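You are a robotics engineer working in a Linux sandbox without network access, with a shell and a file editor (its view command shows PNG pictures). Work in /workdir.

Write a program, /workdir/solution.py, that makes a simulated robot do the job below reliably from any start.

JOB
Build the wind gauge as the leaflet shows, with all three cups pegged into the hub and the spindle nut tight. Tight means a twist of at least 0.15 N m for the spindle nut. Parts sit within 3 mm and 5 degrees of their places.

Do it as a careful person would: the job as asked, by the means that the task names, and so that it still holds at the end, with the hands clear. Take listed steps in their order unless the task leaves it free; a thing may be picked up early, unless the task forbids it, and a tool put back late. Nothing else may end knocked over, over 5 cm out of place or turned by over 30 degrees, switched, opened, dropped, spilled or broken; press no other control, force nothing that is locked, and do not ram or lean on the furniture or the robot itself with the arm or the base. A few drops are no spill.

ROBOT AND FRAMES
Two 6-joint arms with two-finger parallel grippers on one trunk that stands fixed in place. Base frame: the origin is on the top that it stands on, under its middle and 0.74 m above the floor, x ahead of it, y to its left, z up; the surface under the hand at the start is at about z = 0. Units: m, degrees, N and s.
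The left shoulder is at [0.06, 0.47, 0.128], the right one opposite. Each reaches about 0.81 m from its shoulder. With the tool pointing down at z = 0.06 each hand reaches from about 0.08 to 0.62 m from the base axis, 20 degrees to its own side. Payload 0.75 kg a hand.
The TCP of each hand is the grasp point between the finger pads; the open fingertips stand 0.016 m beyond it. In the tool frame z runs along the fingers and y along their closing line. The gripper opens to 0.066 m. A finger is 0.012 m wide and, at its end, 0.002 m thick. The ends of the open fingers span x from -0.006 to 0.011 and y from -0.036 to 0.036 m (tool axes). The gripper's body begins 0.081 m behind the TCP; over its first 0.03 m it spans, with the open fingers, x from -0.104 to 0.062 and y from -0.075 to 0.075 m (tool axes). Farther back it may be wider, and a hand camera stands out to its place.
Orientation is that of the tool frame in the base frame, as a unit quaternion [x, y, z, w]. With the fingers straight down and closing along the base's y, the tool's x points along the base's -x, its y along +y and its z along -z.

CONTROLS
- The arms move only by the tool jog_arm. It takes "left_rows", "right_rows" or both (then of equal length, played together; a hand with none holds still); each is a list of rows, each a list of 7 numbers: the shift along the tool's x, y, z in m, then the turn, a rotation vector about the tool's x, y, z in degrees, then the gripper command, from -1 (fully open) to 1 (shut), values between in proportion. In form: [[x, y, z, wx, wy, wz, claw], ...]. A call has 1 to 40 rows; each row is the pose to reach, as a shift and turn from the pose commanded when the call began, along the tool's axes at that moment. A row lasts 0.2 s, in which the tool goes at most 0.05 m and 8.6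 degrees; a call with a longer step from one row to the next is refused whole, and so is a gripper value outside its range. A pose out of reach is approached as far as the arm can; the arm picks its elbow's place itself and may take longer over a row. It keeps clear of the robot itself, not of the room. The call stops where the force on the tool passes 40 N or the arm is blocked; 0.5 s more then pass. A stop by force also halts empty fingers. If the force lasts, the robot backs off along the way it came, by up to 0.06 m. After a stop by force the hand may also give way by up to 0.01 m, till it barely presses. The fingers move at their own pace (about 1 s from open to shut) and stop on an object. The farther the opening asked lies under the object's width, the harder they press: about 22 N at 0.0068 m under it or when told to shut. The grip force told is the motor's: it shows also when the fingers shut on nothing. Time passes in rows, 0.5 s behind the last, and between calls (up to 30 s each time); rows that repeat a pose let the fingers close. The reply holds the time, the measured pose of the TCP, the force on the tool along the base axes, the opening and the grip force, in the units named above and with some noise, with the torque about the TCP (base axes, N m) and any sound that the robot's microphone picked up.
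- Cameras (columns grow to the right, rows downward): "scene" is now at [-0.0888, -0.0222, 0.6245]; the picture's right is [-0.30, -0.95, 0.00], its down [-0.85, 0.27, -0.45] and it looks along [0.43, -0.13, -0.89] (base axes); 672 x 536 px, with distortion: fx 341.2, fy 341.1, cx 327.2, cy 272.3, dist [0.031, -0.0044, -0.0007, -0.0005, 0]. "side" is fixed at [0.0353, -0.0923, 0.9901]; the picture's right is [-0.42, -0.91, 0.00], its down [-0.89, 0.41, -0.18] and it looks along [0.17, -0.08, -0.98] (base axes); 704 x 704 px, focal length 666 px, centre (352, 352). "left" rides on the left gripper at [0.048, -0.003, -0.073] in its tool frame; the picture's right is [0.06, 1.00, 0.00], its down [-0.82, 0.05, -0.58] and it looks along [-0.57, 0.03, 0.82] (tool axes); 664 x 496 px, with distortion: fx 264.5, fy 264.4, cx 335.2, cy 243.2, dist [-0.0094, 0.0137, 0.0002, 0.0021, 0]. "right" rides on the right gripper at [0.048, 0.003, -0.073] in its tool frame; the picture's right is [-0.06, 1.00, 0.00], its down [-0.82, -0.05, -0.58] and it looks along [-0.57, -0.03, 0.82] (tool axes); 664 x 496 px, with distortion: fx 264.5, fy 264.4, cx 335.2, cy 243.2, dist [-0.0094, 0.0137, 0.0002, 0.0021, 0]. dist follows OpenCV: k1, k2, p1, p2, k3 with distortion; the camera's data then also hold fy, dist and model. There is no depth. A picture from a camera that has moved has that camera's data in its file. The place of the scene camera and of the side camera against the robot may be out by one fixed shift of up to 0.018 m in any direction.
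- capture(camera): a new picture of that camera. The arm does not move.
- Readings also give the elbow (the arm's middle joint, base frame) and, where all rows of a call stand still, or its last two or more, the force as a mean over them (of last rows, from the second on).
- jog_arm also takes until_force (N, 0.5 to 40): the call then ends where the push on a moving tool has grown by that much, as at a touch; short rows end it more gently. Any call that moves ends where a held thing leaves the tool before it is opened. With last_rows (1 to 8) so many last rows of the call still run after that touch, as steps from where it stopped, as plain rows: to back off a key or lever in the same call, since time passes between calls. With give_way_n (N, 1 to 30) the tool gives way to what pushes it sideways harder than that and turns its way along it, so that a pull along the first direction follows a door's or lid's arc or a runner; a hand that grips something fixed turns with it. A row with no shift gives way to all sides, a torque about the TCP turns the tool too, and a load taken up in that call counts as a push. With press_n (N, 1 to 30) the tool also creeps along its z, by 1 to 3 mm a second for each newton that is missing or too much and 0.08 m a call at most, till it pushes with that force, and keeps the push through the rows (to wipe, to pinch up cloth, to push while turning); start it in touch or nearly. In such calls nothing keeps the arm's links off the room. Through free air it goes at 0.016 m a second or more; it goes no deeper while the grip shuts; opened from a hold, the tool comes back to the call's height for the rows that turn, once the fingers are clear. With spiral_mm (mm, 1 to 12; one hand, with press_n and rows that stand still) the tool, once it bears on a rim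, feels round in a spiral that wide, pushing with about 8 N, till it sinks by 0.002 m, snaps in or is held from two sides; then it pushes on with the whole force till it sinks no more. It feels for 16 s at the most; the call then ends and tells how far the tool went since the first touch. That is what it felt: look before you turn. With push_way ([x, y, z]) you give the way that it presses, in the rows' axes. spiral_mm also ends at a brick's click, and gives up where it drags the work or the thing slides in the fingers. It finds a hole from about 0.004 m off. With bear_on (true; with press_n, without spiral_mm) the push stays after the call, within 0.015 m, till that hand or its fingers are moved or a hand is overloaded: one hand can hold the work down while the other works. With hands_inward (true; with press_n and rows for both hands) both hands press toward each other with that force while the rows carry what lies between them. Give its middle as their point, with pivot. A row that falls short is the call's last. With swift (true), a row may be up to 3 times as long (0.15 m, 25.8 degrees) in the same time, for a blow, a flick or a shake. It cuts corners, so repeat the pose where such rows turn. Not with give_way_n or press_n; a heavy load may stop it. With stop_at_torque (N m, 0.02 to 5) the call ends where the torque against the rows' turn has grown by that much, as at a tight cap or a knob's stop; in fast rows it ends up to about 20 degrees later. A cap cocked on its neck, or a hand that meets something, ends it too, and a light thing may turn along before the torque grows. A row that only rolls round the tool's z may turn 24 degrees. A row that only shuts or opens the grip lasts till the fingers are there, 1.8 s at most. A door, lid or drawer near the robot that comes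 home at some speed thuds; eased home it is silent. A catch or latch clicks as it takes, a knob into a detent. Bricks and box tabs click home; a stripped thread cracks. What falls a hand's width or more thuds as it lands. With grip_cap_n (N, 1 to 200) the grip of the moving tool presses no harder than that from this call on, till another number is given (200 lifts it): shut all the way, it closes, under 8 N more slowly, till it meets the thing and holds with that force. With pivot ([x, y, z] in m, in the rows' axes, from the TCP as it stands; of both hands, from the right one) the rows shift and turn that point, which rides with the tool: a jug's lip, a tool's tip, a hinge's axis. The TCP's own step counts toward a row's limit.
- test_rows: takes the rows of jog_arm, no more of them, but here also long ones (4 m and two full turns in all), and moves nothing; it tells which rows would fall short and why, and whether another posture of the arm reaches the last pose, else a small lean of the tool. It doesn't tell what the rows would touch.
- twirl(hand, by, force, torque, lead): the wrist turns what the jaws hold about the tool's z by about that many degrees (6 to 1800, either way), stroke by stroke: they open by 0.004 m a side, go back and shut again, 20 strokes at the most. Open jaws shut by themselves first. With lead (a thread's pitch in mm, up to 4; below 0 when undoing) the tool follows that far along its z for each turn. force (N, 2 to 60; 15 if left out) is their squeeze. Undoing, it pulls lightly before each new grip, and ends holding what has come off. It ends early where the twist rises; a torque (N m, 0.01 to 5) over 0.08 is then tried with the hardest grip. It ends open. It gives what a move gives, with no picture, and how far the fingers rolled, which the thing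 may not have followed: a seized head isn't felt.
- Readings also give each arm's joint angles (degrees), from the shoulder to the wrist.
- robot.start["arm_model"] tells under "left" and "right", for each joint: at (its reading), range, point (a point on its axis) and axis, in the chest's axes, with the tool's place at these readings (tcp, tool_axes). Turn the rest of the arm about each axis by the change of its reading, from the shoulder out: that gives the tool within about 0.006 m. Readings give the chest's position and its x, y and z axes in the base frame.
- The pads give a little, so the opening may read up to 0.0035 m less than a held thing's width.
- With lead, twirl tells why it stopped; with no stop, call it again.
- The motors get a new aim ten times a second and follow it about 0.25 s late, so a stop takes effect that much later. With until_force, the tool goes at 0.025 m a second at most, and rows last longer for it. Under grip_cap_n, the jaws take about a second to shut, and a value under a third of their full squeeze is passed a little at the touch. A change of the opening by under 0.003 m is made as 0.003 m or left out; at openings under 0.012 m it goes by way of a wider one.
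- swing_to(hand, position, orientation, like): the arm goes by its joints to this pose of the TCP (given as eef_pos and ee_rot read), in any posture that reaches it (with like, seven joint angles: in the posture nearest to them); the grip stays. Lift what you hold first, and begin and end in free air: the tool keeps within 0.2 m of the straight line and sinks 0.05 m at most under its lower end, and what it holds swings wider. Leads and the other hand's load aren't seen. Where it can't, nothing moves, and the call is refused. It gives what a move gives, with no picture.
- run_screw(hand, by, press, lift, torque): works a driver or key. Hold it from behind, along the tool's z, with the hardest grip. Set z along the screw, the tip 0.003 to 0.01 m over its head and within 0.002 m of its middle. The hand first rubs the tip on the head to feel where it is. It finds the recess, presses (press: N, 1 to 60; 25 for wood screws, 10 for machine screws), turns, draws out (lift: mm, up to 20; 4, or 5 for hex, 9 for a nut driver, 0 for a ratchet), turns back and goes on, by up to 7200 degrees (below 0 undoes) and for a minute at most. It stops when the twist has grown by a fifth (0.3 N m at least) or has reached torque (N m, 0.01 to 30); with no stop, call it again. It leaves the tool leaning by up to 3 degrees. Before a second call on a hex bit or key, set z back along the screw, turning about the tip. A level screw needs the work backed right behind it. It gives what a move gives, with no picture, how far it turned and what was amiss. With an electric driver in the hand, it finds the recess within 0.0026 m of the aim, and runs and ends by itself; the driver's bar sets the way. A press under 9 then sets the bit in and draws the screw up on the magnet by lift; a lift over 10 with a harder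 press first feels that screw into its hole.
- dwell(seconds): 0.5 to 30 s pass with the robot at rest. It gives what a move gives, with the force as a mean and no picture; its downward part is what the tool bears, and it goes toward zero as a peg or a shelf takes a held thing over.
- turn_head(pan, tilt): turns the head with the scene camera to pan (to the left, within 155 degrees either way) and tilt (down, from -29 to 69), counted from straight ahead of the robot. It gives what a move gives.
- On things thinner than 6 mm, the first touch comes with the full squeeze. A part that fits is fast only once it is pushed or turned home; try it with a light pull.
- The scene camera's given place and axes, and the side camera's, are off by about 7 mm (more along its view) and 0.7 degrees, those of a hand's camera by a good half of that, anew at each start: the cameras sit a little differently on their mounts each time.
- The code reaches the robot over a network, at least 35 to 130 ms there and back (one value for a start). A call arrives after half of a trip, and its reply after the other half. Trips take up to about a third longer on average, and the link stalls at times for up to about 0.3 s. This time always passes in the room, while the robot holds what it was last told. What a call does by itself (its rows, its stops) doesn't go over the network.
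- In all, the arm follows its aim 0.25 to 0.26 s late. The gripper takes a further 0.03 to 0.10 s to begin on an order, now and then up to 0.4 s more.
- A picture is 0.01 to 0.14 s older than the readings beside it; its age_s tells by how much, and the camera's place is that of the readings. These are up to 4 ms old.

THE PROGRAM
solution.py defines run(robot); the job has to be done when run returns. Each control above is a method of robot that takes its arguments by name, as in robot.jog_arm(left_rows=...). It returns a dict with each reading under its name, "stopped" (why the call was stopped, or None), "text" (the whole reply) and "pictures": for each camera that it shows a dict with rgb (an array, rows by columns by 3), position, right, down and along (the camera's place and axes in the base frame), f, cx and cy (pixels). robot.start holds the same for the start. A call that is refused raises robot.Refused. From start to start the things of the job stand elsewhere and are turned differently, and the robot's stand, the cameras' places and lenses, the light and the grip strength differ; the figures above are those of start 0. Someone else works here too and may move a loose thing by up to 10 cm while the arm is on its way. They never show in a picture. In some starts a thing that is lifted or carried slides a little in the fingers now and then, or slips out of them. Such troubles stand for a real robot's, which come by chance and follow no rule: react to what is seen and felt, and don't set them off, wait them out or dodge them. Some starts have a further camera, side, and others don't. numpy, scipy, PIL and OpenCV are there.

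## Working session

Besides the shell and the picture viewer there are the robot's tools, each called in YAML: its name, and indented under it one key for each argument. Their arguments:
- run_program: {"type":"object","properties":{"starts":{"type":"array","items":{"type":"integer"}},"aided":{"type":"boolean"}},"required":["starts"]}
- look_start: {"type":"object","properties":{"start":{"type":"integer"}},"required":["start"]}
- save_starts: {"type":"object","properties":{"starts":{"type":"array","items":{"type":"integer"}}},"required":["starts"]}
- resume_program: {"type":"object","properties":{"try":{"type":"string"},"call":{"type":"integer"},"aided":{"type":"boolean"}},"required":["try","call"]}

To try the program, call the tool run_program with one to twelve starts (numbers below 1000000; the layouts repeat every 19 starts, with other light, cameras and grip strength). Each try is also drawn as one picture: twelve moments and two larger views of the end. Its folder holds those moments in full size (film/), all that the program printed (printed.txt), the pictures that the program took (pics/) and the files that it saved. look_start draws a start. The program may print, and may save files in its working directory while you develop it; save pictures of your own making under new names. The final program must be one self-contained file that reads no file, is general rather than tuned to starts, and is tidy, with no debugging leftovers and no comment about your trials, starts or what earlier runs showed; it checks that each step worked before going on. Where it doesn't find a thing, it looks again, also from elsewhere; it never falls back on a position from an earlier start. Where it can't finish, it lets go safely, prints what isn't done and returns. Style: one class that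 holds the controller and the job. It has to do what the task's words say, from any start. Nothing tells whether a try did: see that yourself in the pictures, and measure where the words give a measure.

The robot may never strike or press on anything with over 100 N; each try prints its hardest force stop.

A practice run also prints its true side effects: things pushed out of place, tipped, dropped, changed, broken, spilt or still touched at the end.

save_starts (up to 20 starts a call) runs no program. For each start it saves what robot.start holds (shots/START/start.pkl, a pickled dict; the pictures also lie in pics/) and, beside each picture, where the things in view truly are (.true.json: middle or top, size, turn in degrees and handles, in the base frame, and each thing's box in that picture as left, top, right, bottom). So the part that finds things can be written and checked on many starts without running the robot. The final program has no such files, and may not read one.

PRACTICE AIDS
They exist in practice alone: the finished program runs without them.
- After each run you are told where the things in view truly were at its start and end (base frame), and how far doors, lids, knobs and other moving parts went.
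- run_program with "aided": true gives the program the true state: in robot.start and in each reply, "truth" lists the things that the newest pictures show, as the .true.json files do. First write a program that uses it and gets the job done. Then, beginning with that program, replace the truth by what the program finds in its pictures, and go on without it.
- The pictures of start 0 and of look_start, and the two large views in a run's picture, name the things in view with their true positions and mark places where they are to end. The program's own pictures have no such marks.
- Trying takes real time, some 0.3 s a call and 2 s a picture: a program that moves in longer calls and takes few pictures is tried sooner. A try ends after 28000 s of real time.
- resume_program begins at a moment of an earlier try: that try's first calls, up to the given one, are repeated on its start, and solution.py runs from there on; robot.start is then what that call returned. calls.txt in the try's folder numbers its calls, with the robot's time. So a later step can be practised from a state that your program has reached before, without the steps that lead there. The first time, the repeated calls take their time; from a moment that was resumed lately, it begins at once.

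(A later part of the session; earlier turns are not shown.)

View /workdir/v/a.png

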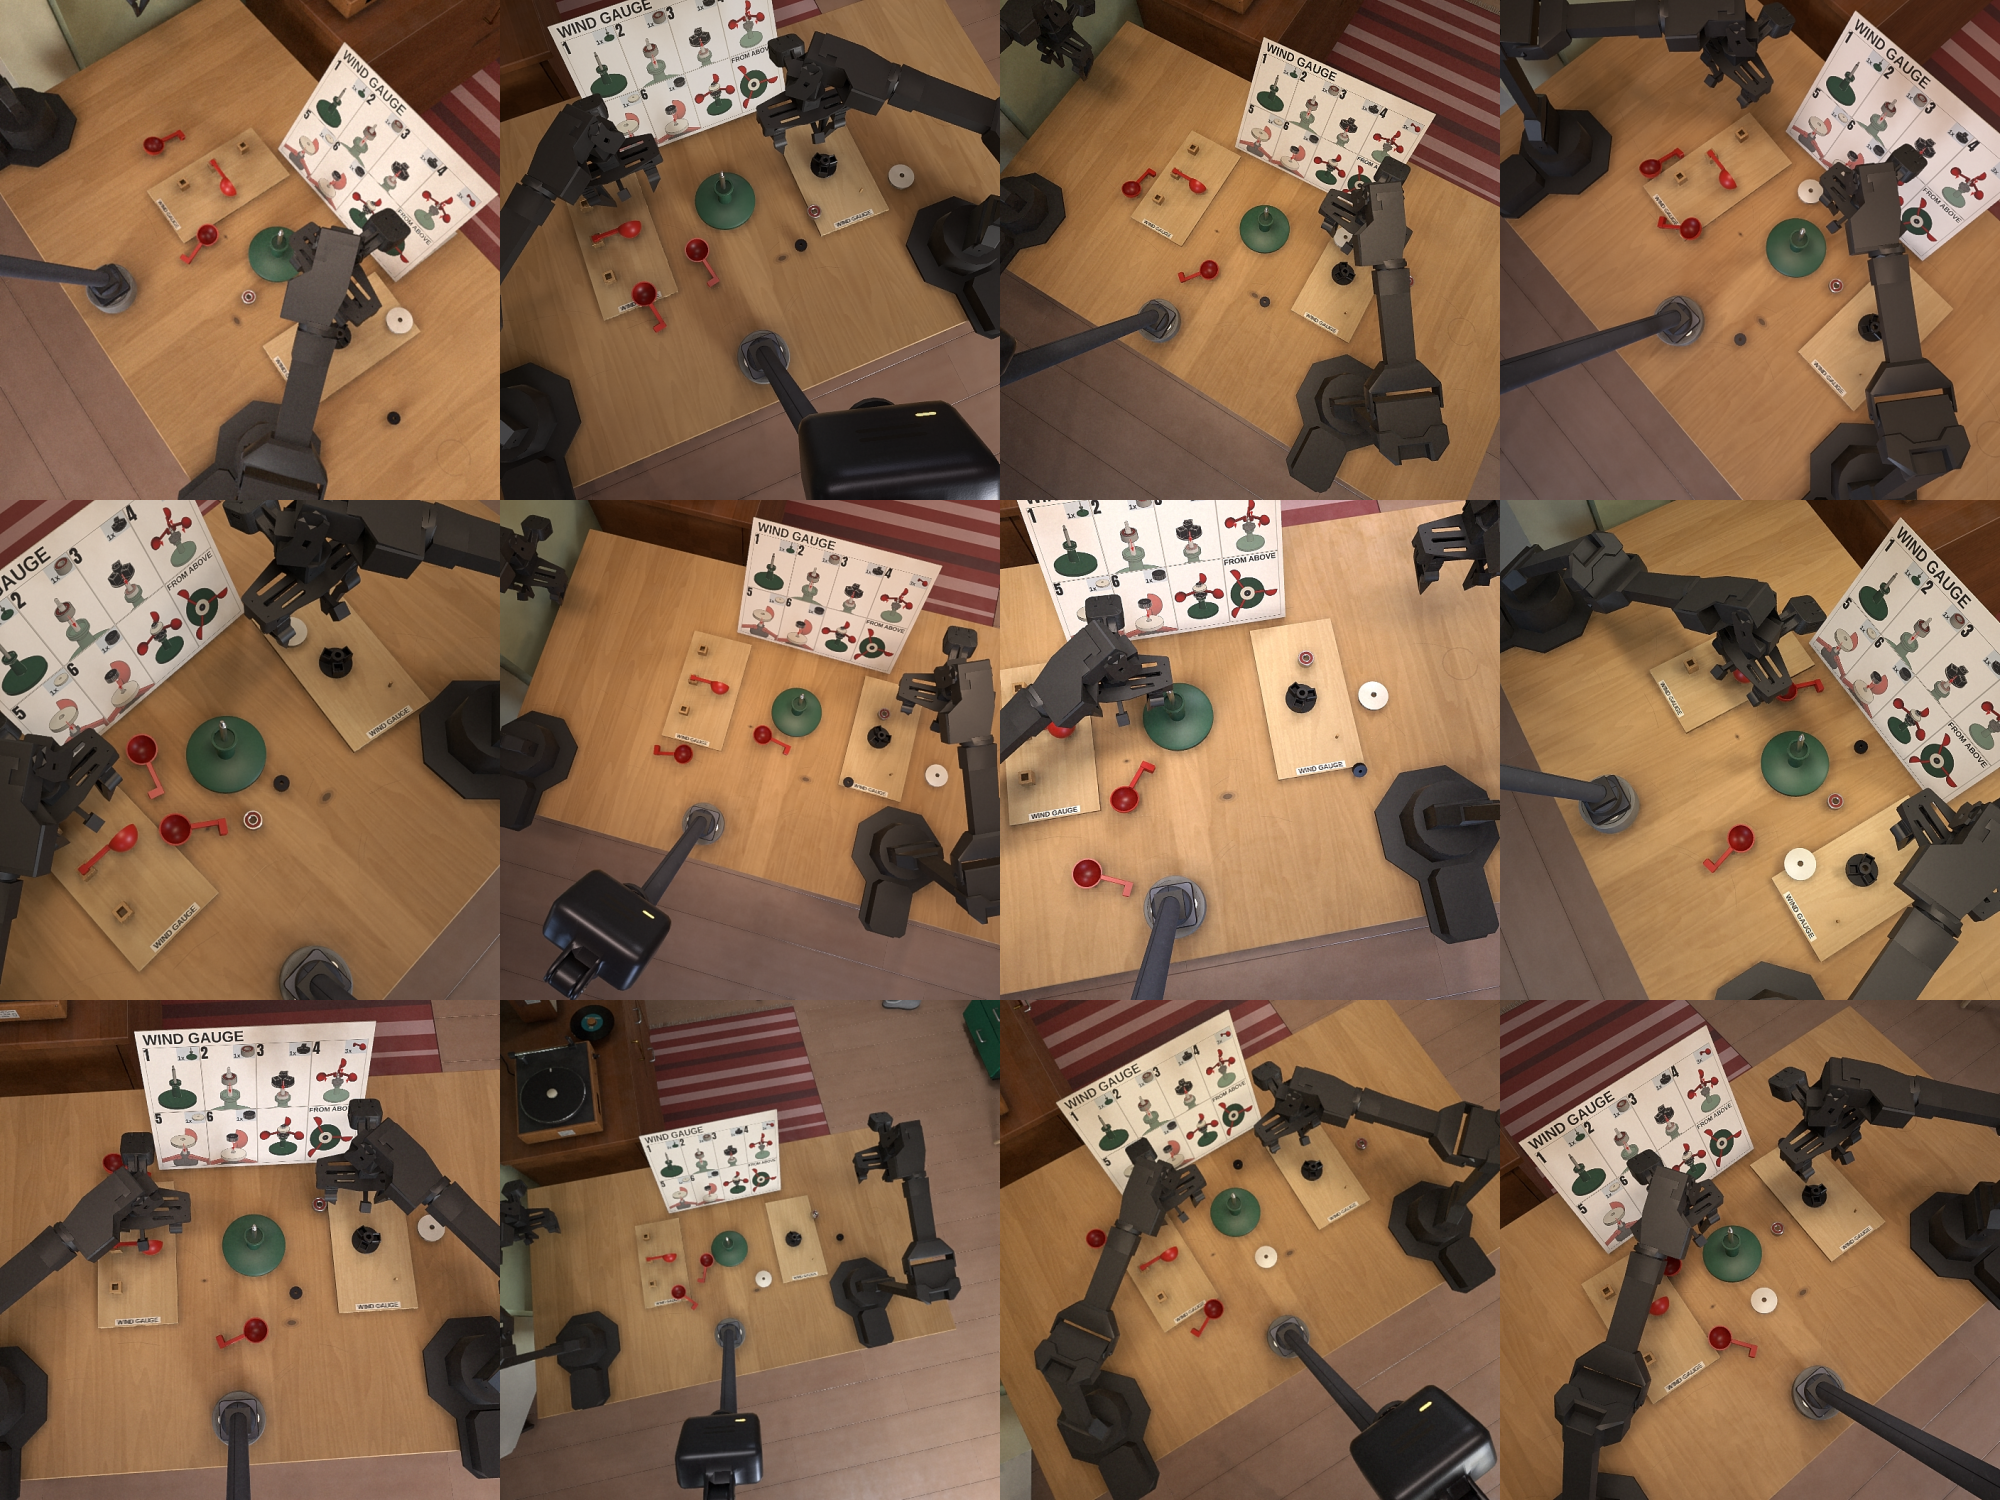

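View /workdir/v/b.png

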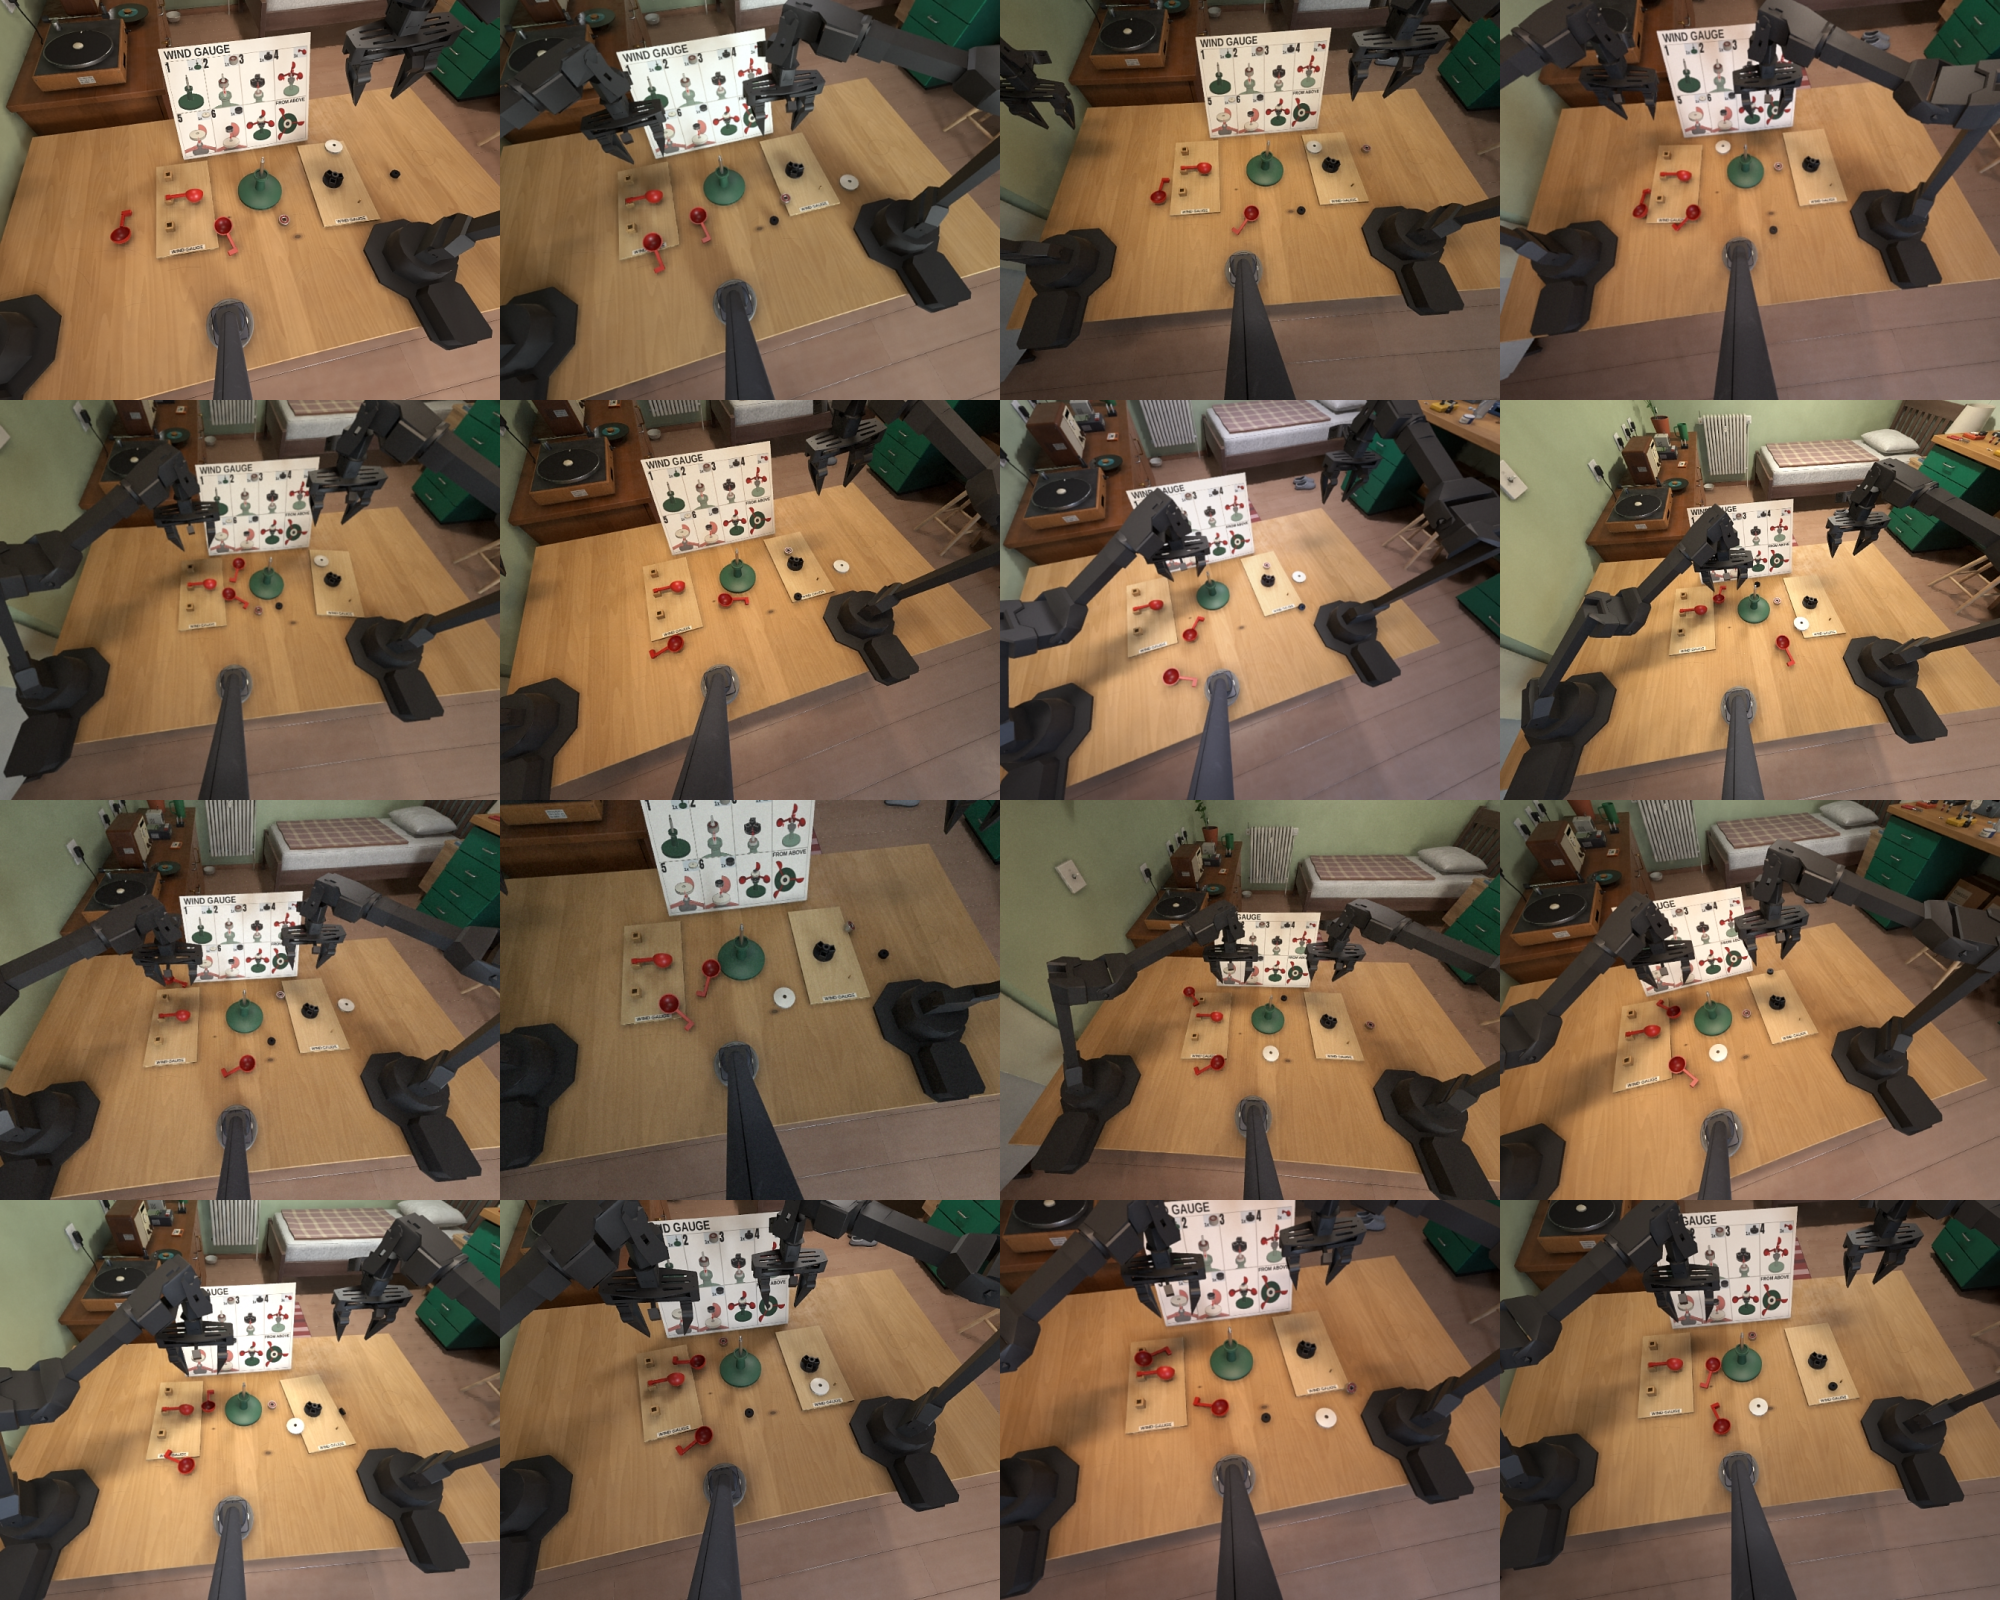

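```bash
cd /workdir; cat > solution.py <<'EOF'
import numpy as np, pickle, cv2
from scipy.spatial.transform import Rotation as Rot

def down(yaw=0, pitch=0):
    R0 = np.diag([-1., 1, -1])
    return Rot.from_euler('z', yaw, degrees=True).as_matrix() @ Rot.from_euler('y', pitch, degrees=True).as_matrix() @ R0

def run(robot):
    log = []
    def rec(tag, r):
        print('---', tag, r.get('stopped'), list(r.get('pictures', {}).keys()))
        print(r['text'])
        log.append((tag, r))
        return r
    def swing(h, p, R):
        try:
            return rec(f'swing {h} {p}', robot.swing_to(hand=h, position=list(map(float, p)), orientation=list(Rot.from_matrix(R).as_quat())))
        except robot.Refused as e:
            print('refused', p, e)
    def cap(h):
        r = robot.capture(camera=h)
        log.append(('cap', r))
        print('cap', r['text'][:300], r.keys())
    rec('jog', robot.jog_arm(left_rows=[[0, 0, -0.02, 0, 0, 0, -1]]))
    swing('left', [0.45, 0.04, 0.22], down(0, -20)); cap('left')
    swing('left', [0.47, -0.13, 0.22], down(0, -20)); cap('left')
    swing('left', [0.45, -0.13, 0.15], down(0, -10)); cap('left')
    swing('left', [0.32, 0.15, 0.20], down(0, 0))
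    swing('left', [0.318, 0.162, 0.09], down(0, 0)); cap('left')
    swing('left', [0.318, 0.162, 0.09], down(90, 0)); cap('left')
    swing('left', [0.318, 0.162, 0.09], down(-90, 0)); cap('left')
    swing('left', [0.231, 0.132, 0.08], down(-90, 0)); cap('left')
    swing('left', [0.231, 0.132, 0.08], down(0, 0)); cap('left')
    swing('left', [0.3, 0.3, 0.2], down(0, 0))
    swing('right', [0.312, -0.266, 0.08], down(0, 0)); cap('right')
    swing('right', [0.312, -0.266, 0.07], down(0, 20)); cap('right')
    swing('right', [0.309, -0.184, 0.06], down(0, 0)); cap('right')
    swing('right', [0.162, -0.112, 0.06], down(0, 0)); cap('right')
    swing('right', [0.23, -0.413, 0.06], down(0, 0)); cap('right')
    swing('right', [0.3, -0.2, 0.22], down(0, 0))
    swing('right', [0.337, -0.05, 0.2], down(0, 0)); cap('right')
    swing('right', [0.3, -0.13, 0.16], down(90, 0)); cap('right')
    swing('right', [0.337, -0.11, 0.13], down(90, -30)); cap('right')
    pickle.dump(log, open('log.pkl', 'wb'))
EOF
```

```text
(no output)
```

run_program:
  starts: [0]
  aided: true

```text
start 0: the program ran to its end; ended at 29 s after 36 calls; force stops 0; side effects: none; picture: runs/003_start0/film.png
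truly, at the start (base frame, m): ball bearing middle [0.23, -0.413, 0.007], turned 104.0 degrees; rotor hub middle [0.312, -0.266, 0.024], turned -89.0 degrees; wind cup middle [0.129, -0.029, 0.009], turned -35.0 degrees; wind cup middle [0.318, 0.162, 0.033], turned -91.0 degrees; wind cup middle [0.231, 0.132, 0.017], turned -99.0 degrees; rain cap middle [0.309, -0.184, 0.012], turned 102.0 degrees; spindle nut middle [0.162, -0.112, 0.007], turned -138.0 degrees; wind gauge foot middle [0.337, -0.05, 0.076], turned -90.0 degrees; wind gauge cup board middle [0.316, 0.168, 0.015], turned -91.0 degrees; wind gauge leaflet middle [0.603, -0.064, 0.133], turned -91.0 degrees; wind gauge hub board middle [0.317, -0.276, 0.012], turned -89.0 degrees
truly, at the end (base frame, m): ball bearing middle [0.23, -0.413, 0.007], turned 104.0 degrees; rotor hub middle [0.312, -0.266, 0.024], turned -89.0 degrees; wind cup middle [0.129, -0.029, 0.009], turned -35.0 degrees; wind cup middle [0.318, 0.162, 0.033], turned -91.0 degrees; wind cup middle [0.231, 0.132, 0.017], turned -99.0 degrees; rain cap middle [0.309, -0.184, 0.012], turned 102.0 degrees; spindle nut middle [0.162, -0.112, 0.007], turned -138.0 degrees; wind gauge foot middle [0.337, -0.05, 0.076], turned -90.0 degrees; wind gauge hub board middle [0.317, -0.276, 0.012], turned -89.0 degrees; wind gauge cup board middle [0.316, 0.168, 0.015], turned -91.0 degrees; wind gauge leaflet middle [0.603, -0.064, 0.133], turned -91.0 degrees
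95, 0.2994, 0.1936]
left_ee_rot: [0.0, 1.0, 0.007, -0.008]
left_contact_force: [3.9, -4.2, 0.3]
left_torque: [0.06, -0.05, 0.08]
left_grip_width: 0.066
left_grasp_force: 0.1
left_joint angles: [35.6, -11.0, 0.0, 108.8, -0.1, 83.5, 35.6]
left_elbow: [0.061, 0.4688, 0.4339]
right_eef_pos: [0.3373, -0.0529, 0.1904]
right_ee_rot: [-0.001, 1.0, -0.01, -0.006]
right_contact_force: [-8.8, -13.6, -5.9]
right_torque: [0.13, -0.04, 0.1]
right_grip_width: 0.066
right_grasp_force: 0.2
right_joint angles: [56.4, 31.7, 0.0, 51.0, 0.0, 98.7, 56.2]
right_elbow: [0.1751, -0.2959, 0.3523]
chest position: [-0.0002, 0.0, 0.1279]
chest axes: [[1.0, 0.0, 0.0], [0.0, 1.0, 0.0], [0.0, 0.0, 1.0]]
head pan, tilt: [-17.3, 63.3]
cap taken dict_keys(['stopped', 'text', 'taken', 'truth', 'pictures'])
--- swing right [0.3, -0.13, 0.16] None []
clock: 27.3
left_eef_pos: [0.2995, 0.2995, 0.1936]
left_ee_rot: [-0.001, 1.0, 0.007, -0.008]
left_contact_force: [3.4, -3.9, 0.3]
left_torque: [0.05, 0.0, 0.07]
left_grip_width: 0.066
left_grasp_force: 0.1
left_joint angles: [35.5, -11.0, 0.0, 108.8, -0.1, 83.5, 35.6]
left_elbow: [0.061, 0.4688, 0.4339]
right_eef_pos: [0.298, -0.1286, 0.1475]
right_ee_rot: [-0.706, 0.708, -0.004, -0.017]
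right_contact_force: [5.7, 11.2, 1.4]
right_torque: [-0.09, 0.09, -0.09]
right_grip_width: 0.066
right_grasp_force: 0.0
right_joint angles: [55.2, 13.7, 0.0, 87.5, -0.1, 80.8, -34.8]
right_elbow: [0.134, -0.364, 0.405]
chest position: [-0.0002, 0.0, 0.1279]
chest axes: [[1.0, 0.0, 0.0], [0.0, 1.0, 0.0], [0.0, 0.0, 1.0]]
head pan, tilt: [-17.3, 63.3]
cap taken dict_keys(['stopped', 'text', 'taken', 'truth', 'pictures'])
--- swing right [0.337, -0.11, 0.13] None []
clock: 28.7
left_eef_pos: [0.2994, 0.2996, 0.1936]
left_ee_rot: [-0.001, 1.0, 0.007, -0.008]
left_contact_force: [4.0, -3.0, 0.1]
left_torque: [0.01, -0.08, 0.09]
left_grip_width: 0.066
left_grasp_force: 0.1
left_joint angles: [35.5, -11.1, 0.0, 108.8, -0.1, 83.5, 35.5]
left_elbow: [0.061, 0.4688, 0.4339]
right_eef_pos: [0.3349, -0.1102, 0.1167]
right_ee_rot: [-0.685, 0.686, 0.182, 0.165]
right_contact_force: [7.3, 7.9, -0.5]
right_torque: [-0.09, 0.12, 0.01]
right_grip_width: 0.066
right_grasp_force: 0.2
right_joint angles: [43.5, 10.0, 0.0, 103.8, 28.0, 50.3, -61.6]
right_elbow: [0.1401, -0.394, 0.413]
chest position: [-0.0002, 0.0, 0.1279]
chest axes: [[1.0, 0.0, 0.0], [0.0, 1.0, 0.0], [0.0, 0.0, 1.0]]
head pan, tilt: [-17.3, 63.3]
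cap taken dict_keys(['stopped', 'text', 'taken', 'truth', 'pictures'])
```

```bash
cd /workdir; ls runs/003_start0 runs/003_start0/pics | head -70; cat runs/003_start0/calls.txt | head -8; head -25 runs/003_start0/printed.txt; cat > mont.py <<'EOF'
import sys,cv2,numpy as np
def mont(files,out,cols=2,scale=1.0,crop=None):
    ims=[]
    for f in files:
        im=cv2.imread(f) if isinstance(f,str) else f
        if crop: im=im[crop[1]:crop[3],crop[0]:crop[2]]
        im=cv2.resize(im,None,fx=scale,fy=scale,interpolation=cv2.INTER_CUBIC if scale>1 else cv2.INTER_AREA)
        if isinstance(f,str): cv2.putText(im,f.split('/')[-1],(3,14),0,0.5,(0,255,255),1)
        ims.append(im)
    h=max(i.shape[0] for i in ims); w=max(i.shape[1] for i in ims)
    ims=[cv2.copyMakeBorder(i,0,h-i.shape[0],0,w-i.shape[1],cv2.BORDER_CONSTANT) for i in ims]
    while len(ims)%cols: ims.append(np.zeros_like(ims[0]))
    cv2.imwrite(out,np.vstack([np.hstack(ims[i:i+cols]) for i in range(0,len(ims),cols)]))
if __name__=='__main__':
    mont(sys.argv[4:],sys.argv[1],int(sys.argv[2]),float(sys.argv[3]))
EOF
```

```text
runs/003_start0:
calls.txt
film
film.png
log.pkl
pics
printed.txt
solution.py

runs/003_start0/pics:
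000_left.json
000_left.png
000_right.json
000_right.png
000_scene.json
000_scene.png
000_side.json
000_side.png
003_left.json
003_left.png
005_left.json
005_left.png
007_left.json
007_left.png
011_left.json
011_left.png
013_left.json
013_left.png
016_left.json
016_left.png
018_left.json
018_left.png
020_left.json
020_left.png
024_right.json
024_right.png
026_right.json
026_right.png
028_right.json
028_right.png
030_right.json
030_right.png
033_right.json
033_right.png
036_right.json
036_right.png
039_right.json
039_right.png
041_right.json
041_right.png
1 0.9 s jog_arm
2 2.0 s swing_to
3 2.1 s capture
4 2.1 s capture
5 2.2 s capture
6 4.3 s swing_to
7 5.5 s swing_to
8 5.5 s capture
--- jog None []
clock: 0.9
left_eef_pos: [0.2869, 0.0025, 0.2319]
left_ee_rot: [0.004, 1.0, 0.01, -0.005]
left_contact_force: [-2.8, 5.9, -1.1]
left_torque: [-0.12, -0.06, 0.01]
left_grip_width: 0.066
left_grasp_force: 0.2
left_joint angles: [64.1, 47.4, 0.0, 13.8, 0.1, 120.0, 63.6]
left_elbow: [0.174, 0.2349, 0.2871]
left hand out of reach, approached as far as the arm can: row 1 (row 1: the arm is stretched; short by 0.009 m and 0.0 degrees)
right_eef_pos: [0.3905, -0.4425, 0.2986]
right_ee_rot: [0.0, 1.0, -0.002, -0.01]
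right_contact_force: [-0.5, 0.1, 0.2]
right_torque: [-0.08, -0.01, -0.05]
right_grip_width: 0.066
right_grasp_force: 0.2
right_joint angles: [4.8, -3.1, 0.0, 80.1, -0.1, 104.1, 4.7]
right_elbow: [0.103, -0.466, 0.4312]
left joints allow a turn about the tool's z of: [230.0, -110.0]
chest position: [-0.0002, 0.0, 0.1279]
chest axes: [[1.0, 0.0, 0.0], [0.0, 1.0, 0.0], [0.0, 0.0, 1.0]]
head pan, tilt: [-17.3, 63.3]
--- swing left [0.45, 0.04, 0.22] None []
clock: 2.0
```

```bash
cd /workdir; grep -E "^---|refused|reach|allow" runs/003_start0/printed.txt; cd runs/003_start0/pics; python3 /workdir/mont.py /workdir/v/a.png 3 1.0 003_left.png 011_left.png 013_left.png 016_left.png 018_left.png 020_left.png;  python3 /workdir/mont.py /workdir/v/b.png 3 1.0 024_right.png 026_right.png 028_right.png 030_right.png 033_right.png 036_right.png 039_right.png 041_right.png
```

```text
--- jog None []
left hand out of reach, approached as far as the arm can: row 1 (row 1: the arm is stretched; short by 0.009 m and 0.0 degrees)
left joints allow a turn about the tool's z of: [230.0, -110.0]
--- swing left [0.45, 0.04, 0.22] None []
refused [0.47, -0.13, 0.22] it found no way there; nothing moved
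refused [0.45, -0.13, 0.15] it found no way there; nothing moved
--- swing left [0.32, 0.15, 0.2] None []
--- swing left [0.318, 0.162, 0.09] None []
--- swing left [0.318, 0.162, 0.09] None []
--- swing left [0.318, 0.162, 0.09] None []
--- swing left [0.231, 0.132, 0.08] None []
--- swing left [0.231, 0.132, 0.08] None []
--- swing left [0.3, 0.3, 0.2] None []
--- swing right [0.312, -0.266, 0.08] None []
--- swing right [0.312, -0.266, 0.07] None []
--- swing right [0.309, -0.184, 0.06] None []
--- swing right [0.162, -0.112, 0.06] None []
--- swing right [0.23, -0.413, 0.06] None []
--- swing right [0.3, -0.2, 0.22] None []
--- swing right [0.337, -0.05, 0.2] None []
--- swing right [0.3, -0.13, 0.16] None []
--- swing right [0.337, -0.11, 0.13] None []
```

View /workdir/v/a.png

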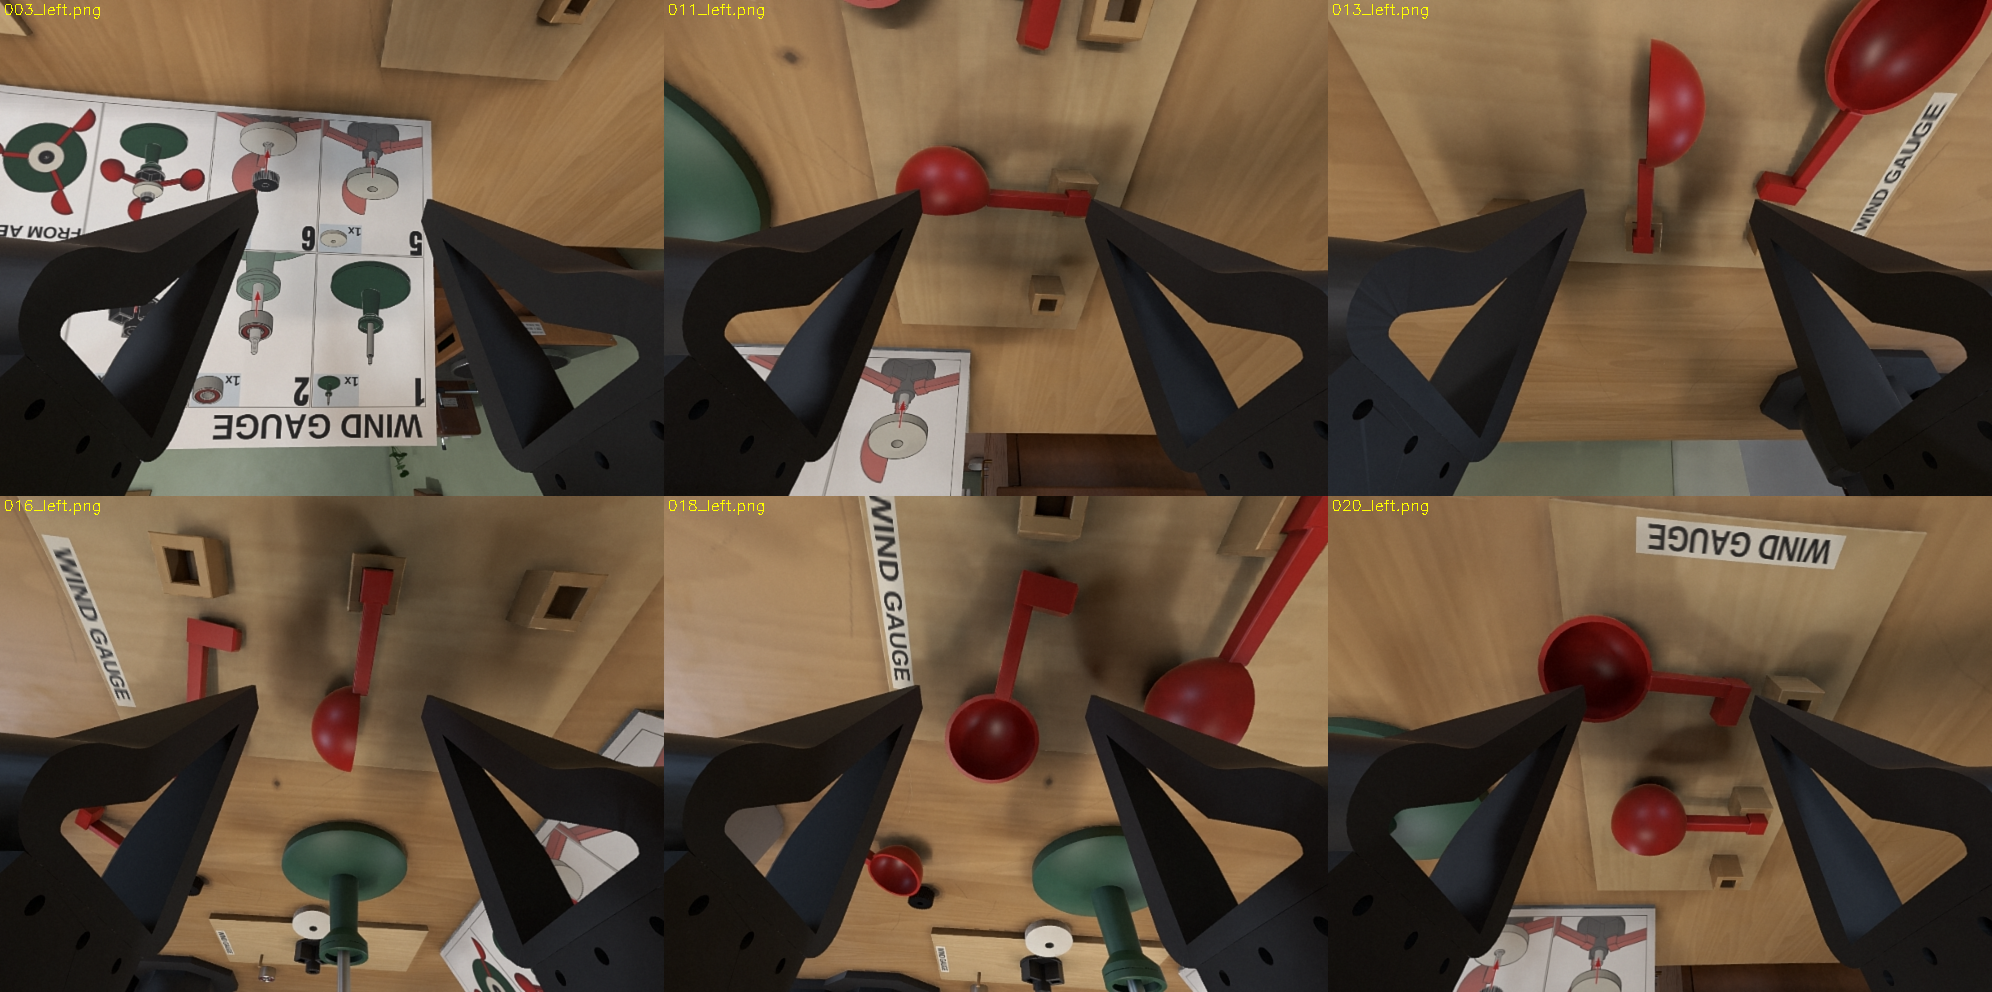

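View /workdir/v/b.png

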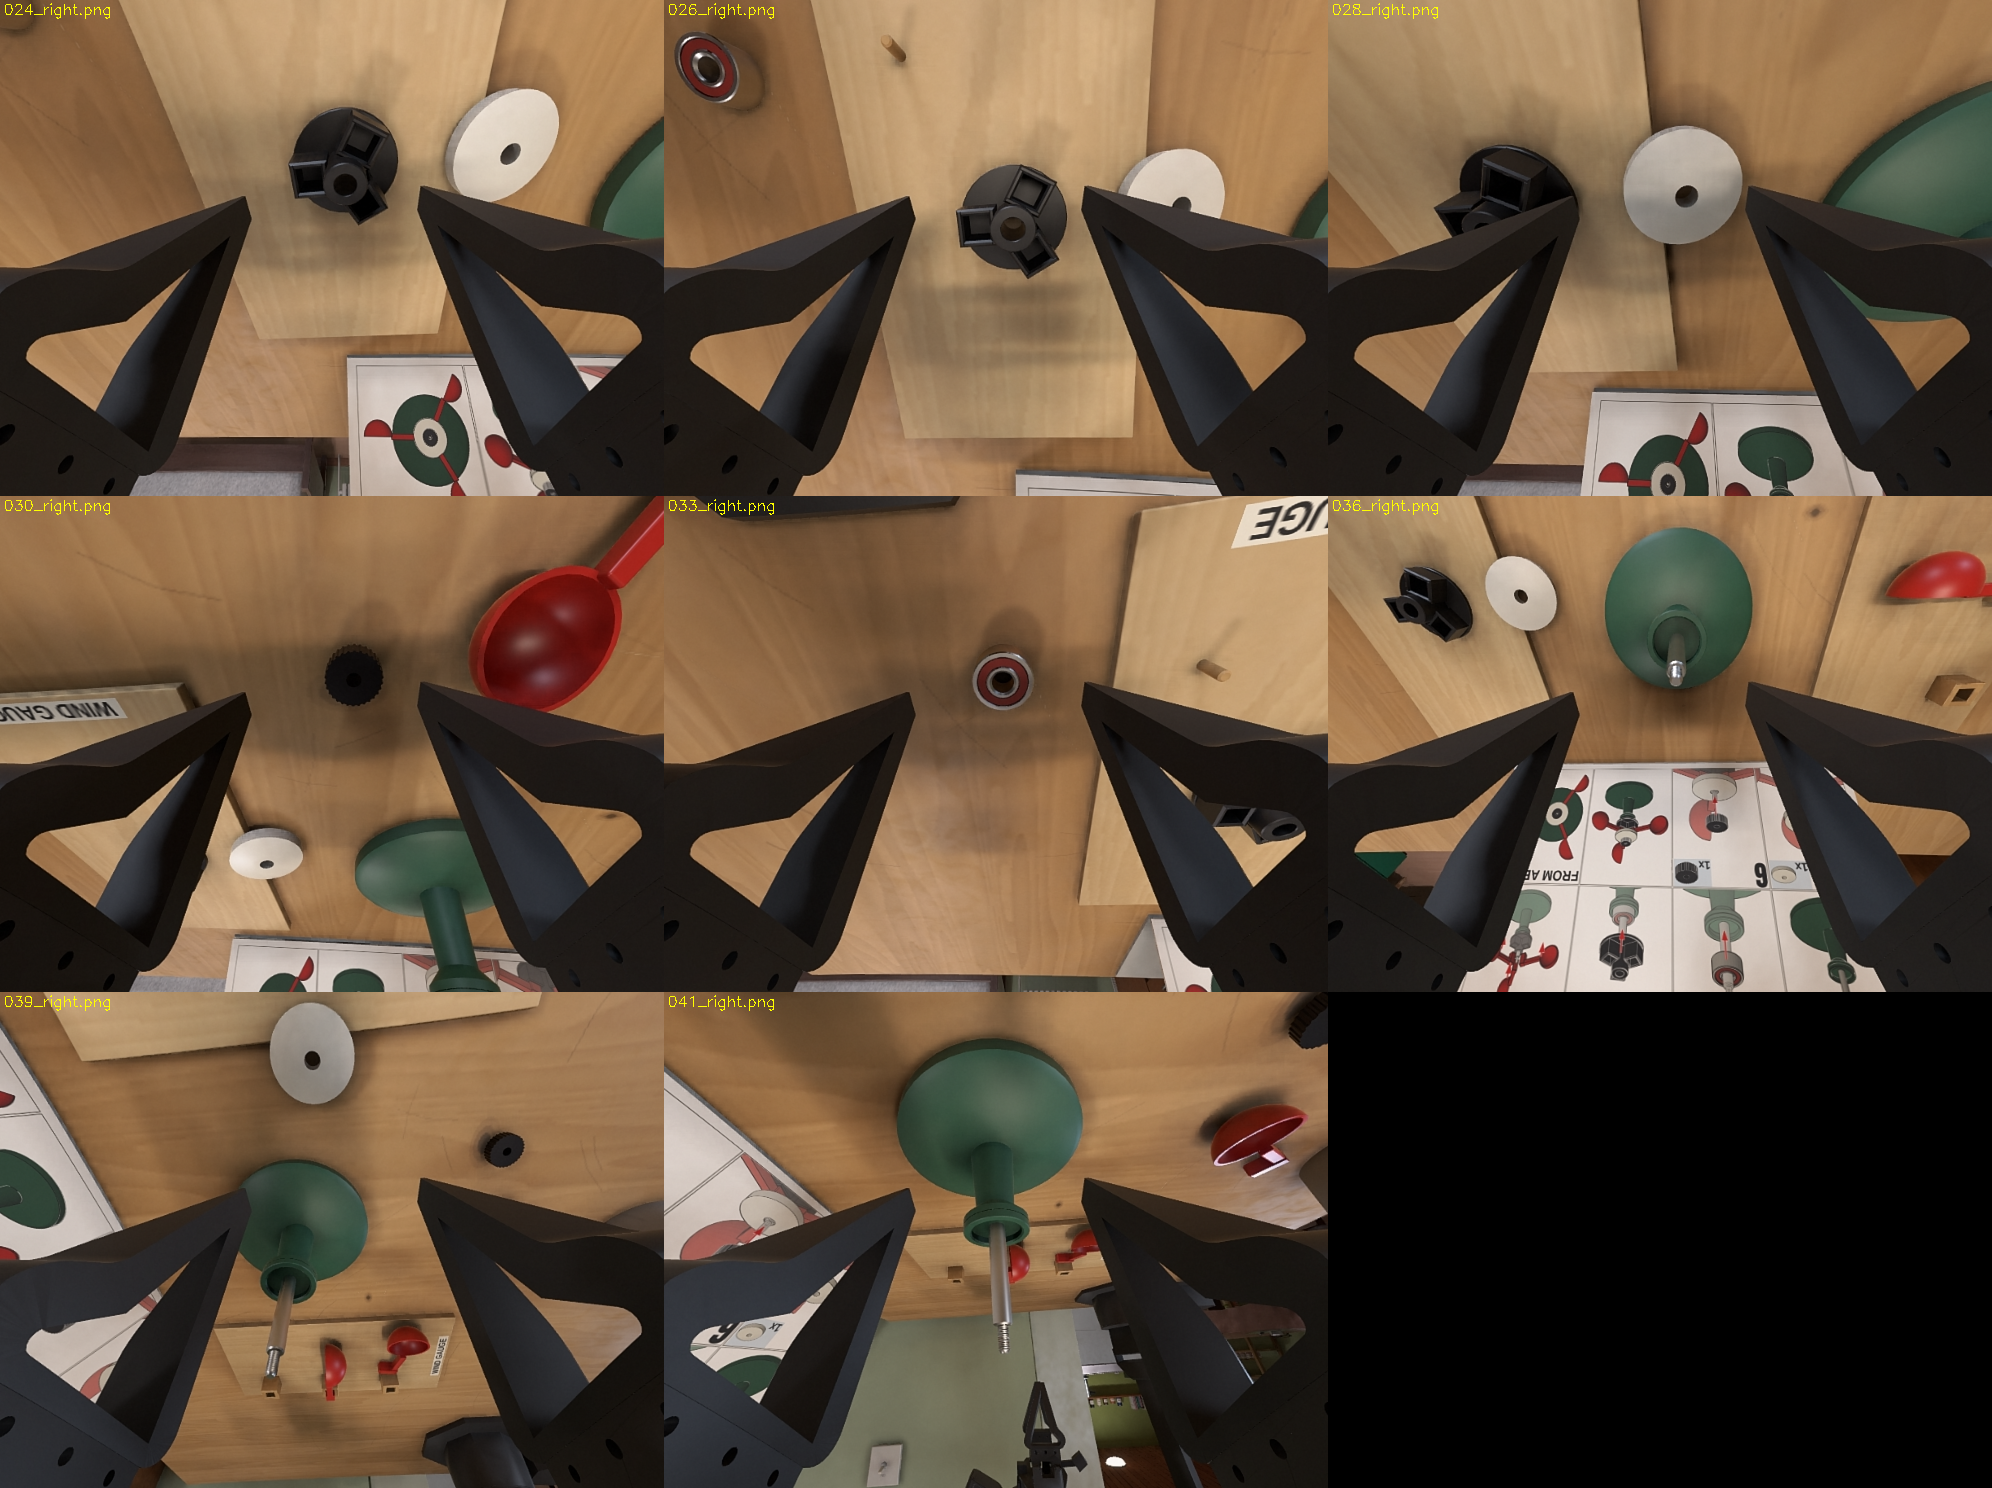

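```bash
cd /workdir; python3 -c "
import cv2,numpy as np
from mont import mont
a=cv2.imread('shots/10/pics/000_side.png')[20:250,180:540]
b=cv2.imread('runs/003_start0/pics/003_left.png')[80:450,0:440][::-1,::-1]
c=cv2.imread('runs/003_start0/pics/036_right.png')[260:496,170:560][::-1,::-1]
d=cv2.imread('shots/1/pics/000_side.png')[40:290,130:380]
mont([cv2.resize(a,None,fx=2.7,fy=2.7,interpolation=cv2.INTER_CUBIC),cv2.resize(b,None,fx=2,fy=2,interpolation=cv2.INTER_CUBIC),cv2.resize(c,None,fx=2.5,fy=2.5,interpolation=cv2.INTER_CUBIC),cv2.resize(d,None,fx=3,fy=3,interpolation=cv2.INTER_CUBIC)],'v/a.png',2)
def g(f,x,y,w=80,gam=0.55):
    im=cv2.imread('runs/003_start0/pics/'+f)[y-w:y+w,x-w:x+w]
    im=(255*(im/255.)**gam).astype(np.uint8)
    return cv2.resize(im,(640,640),interpolation=cv2.INTER_CUBIC)
mont([g('024_right.png',343,165),g('026_right.png',348,220),g('028_right.png',180,195),g('030_right.png',354,180,50),g('033_right.png',340,180,50),g('041_right.png',335,280,100)],'v/b.png',3)
"
```

```text
(no output)
```

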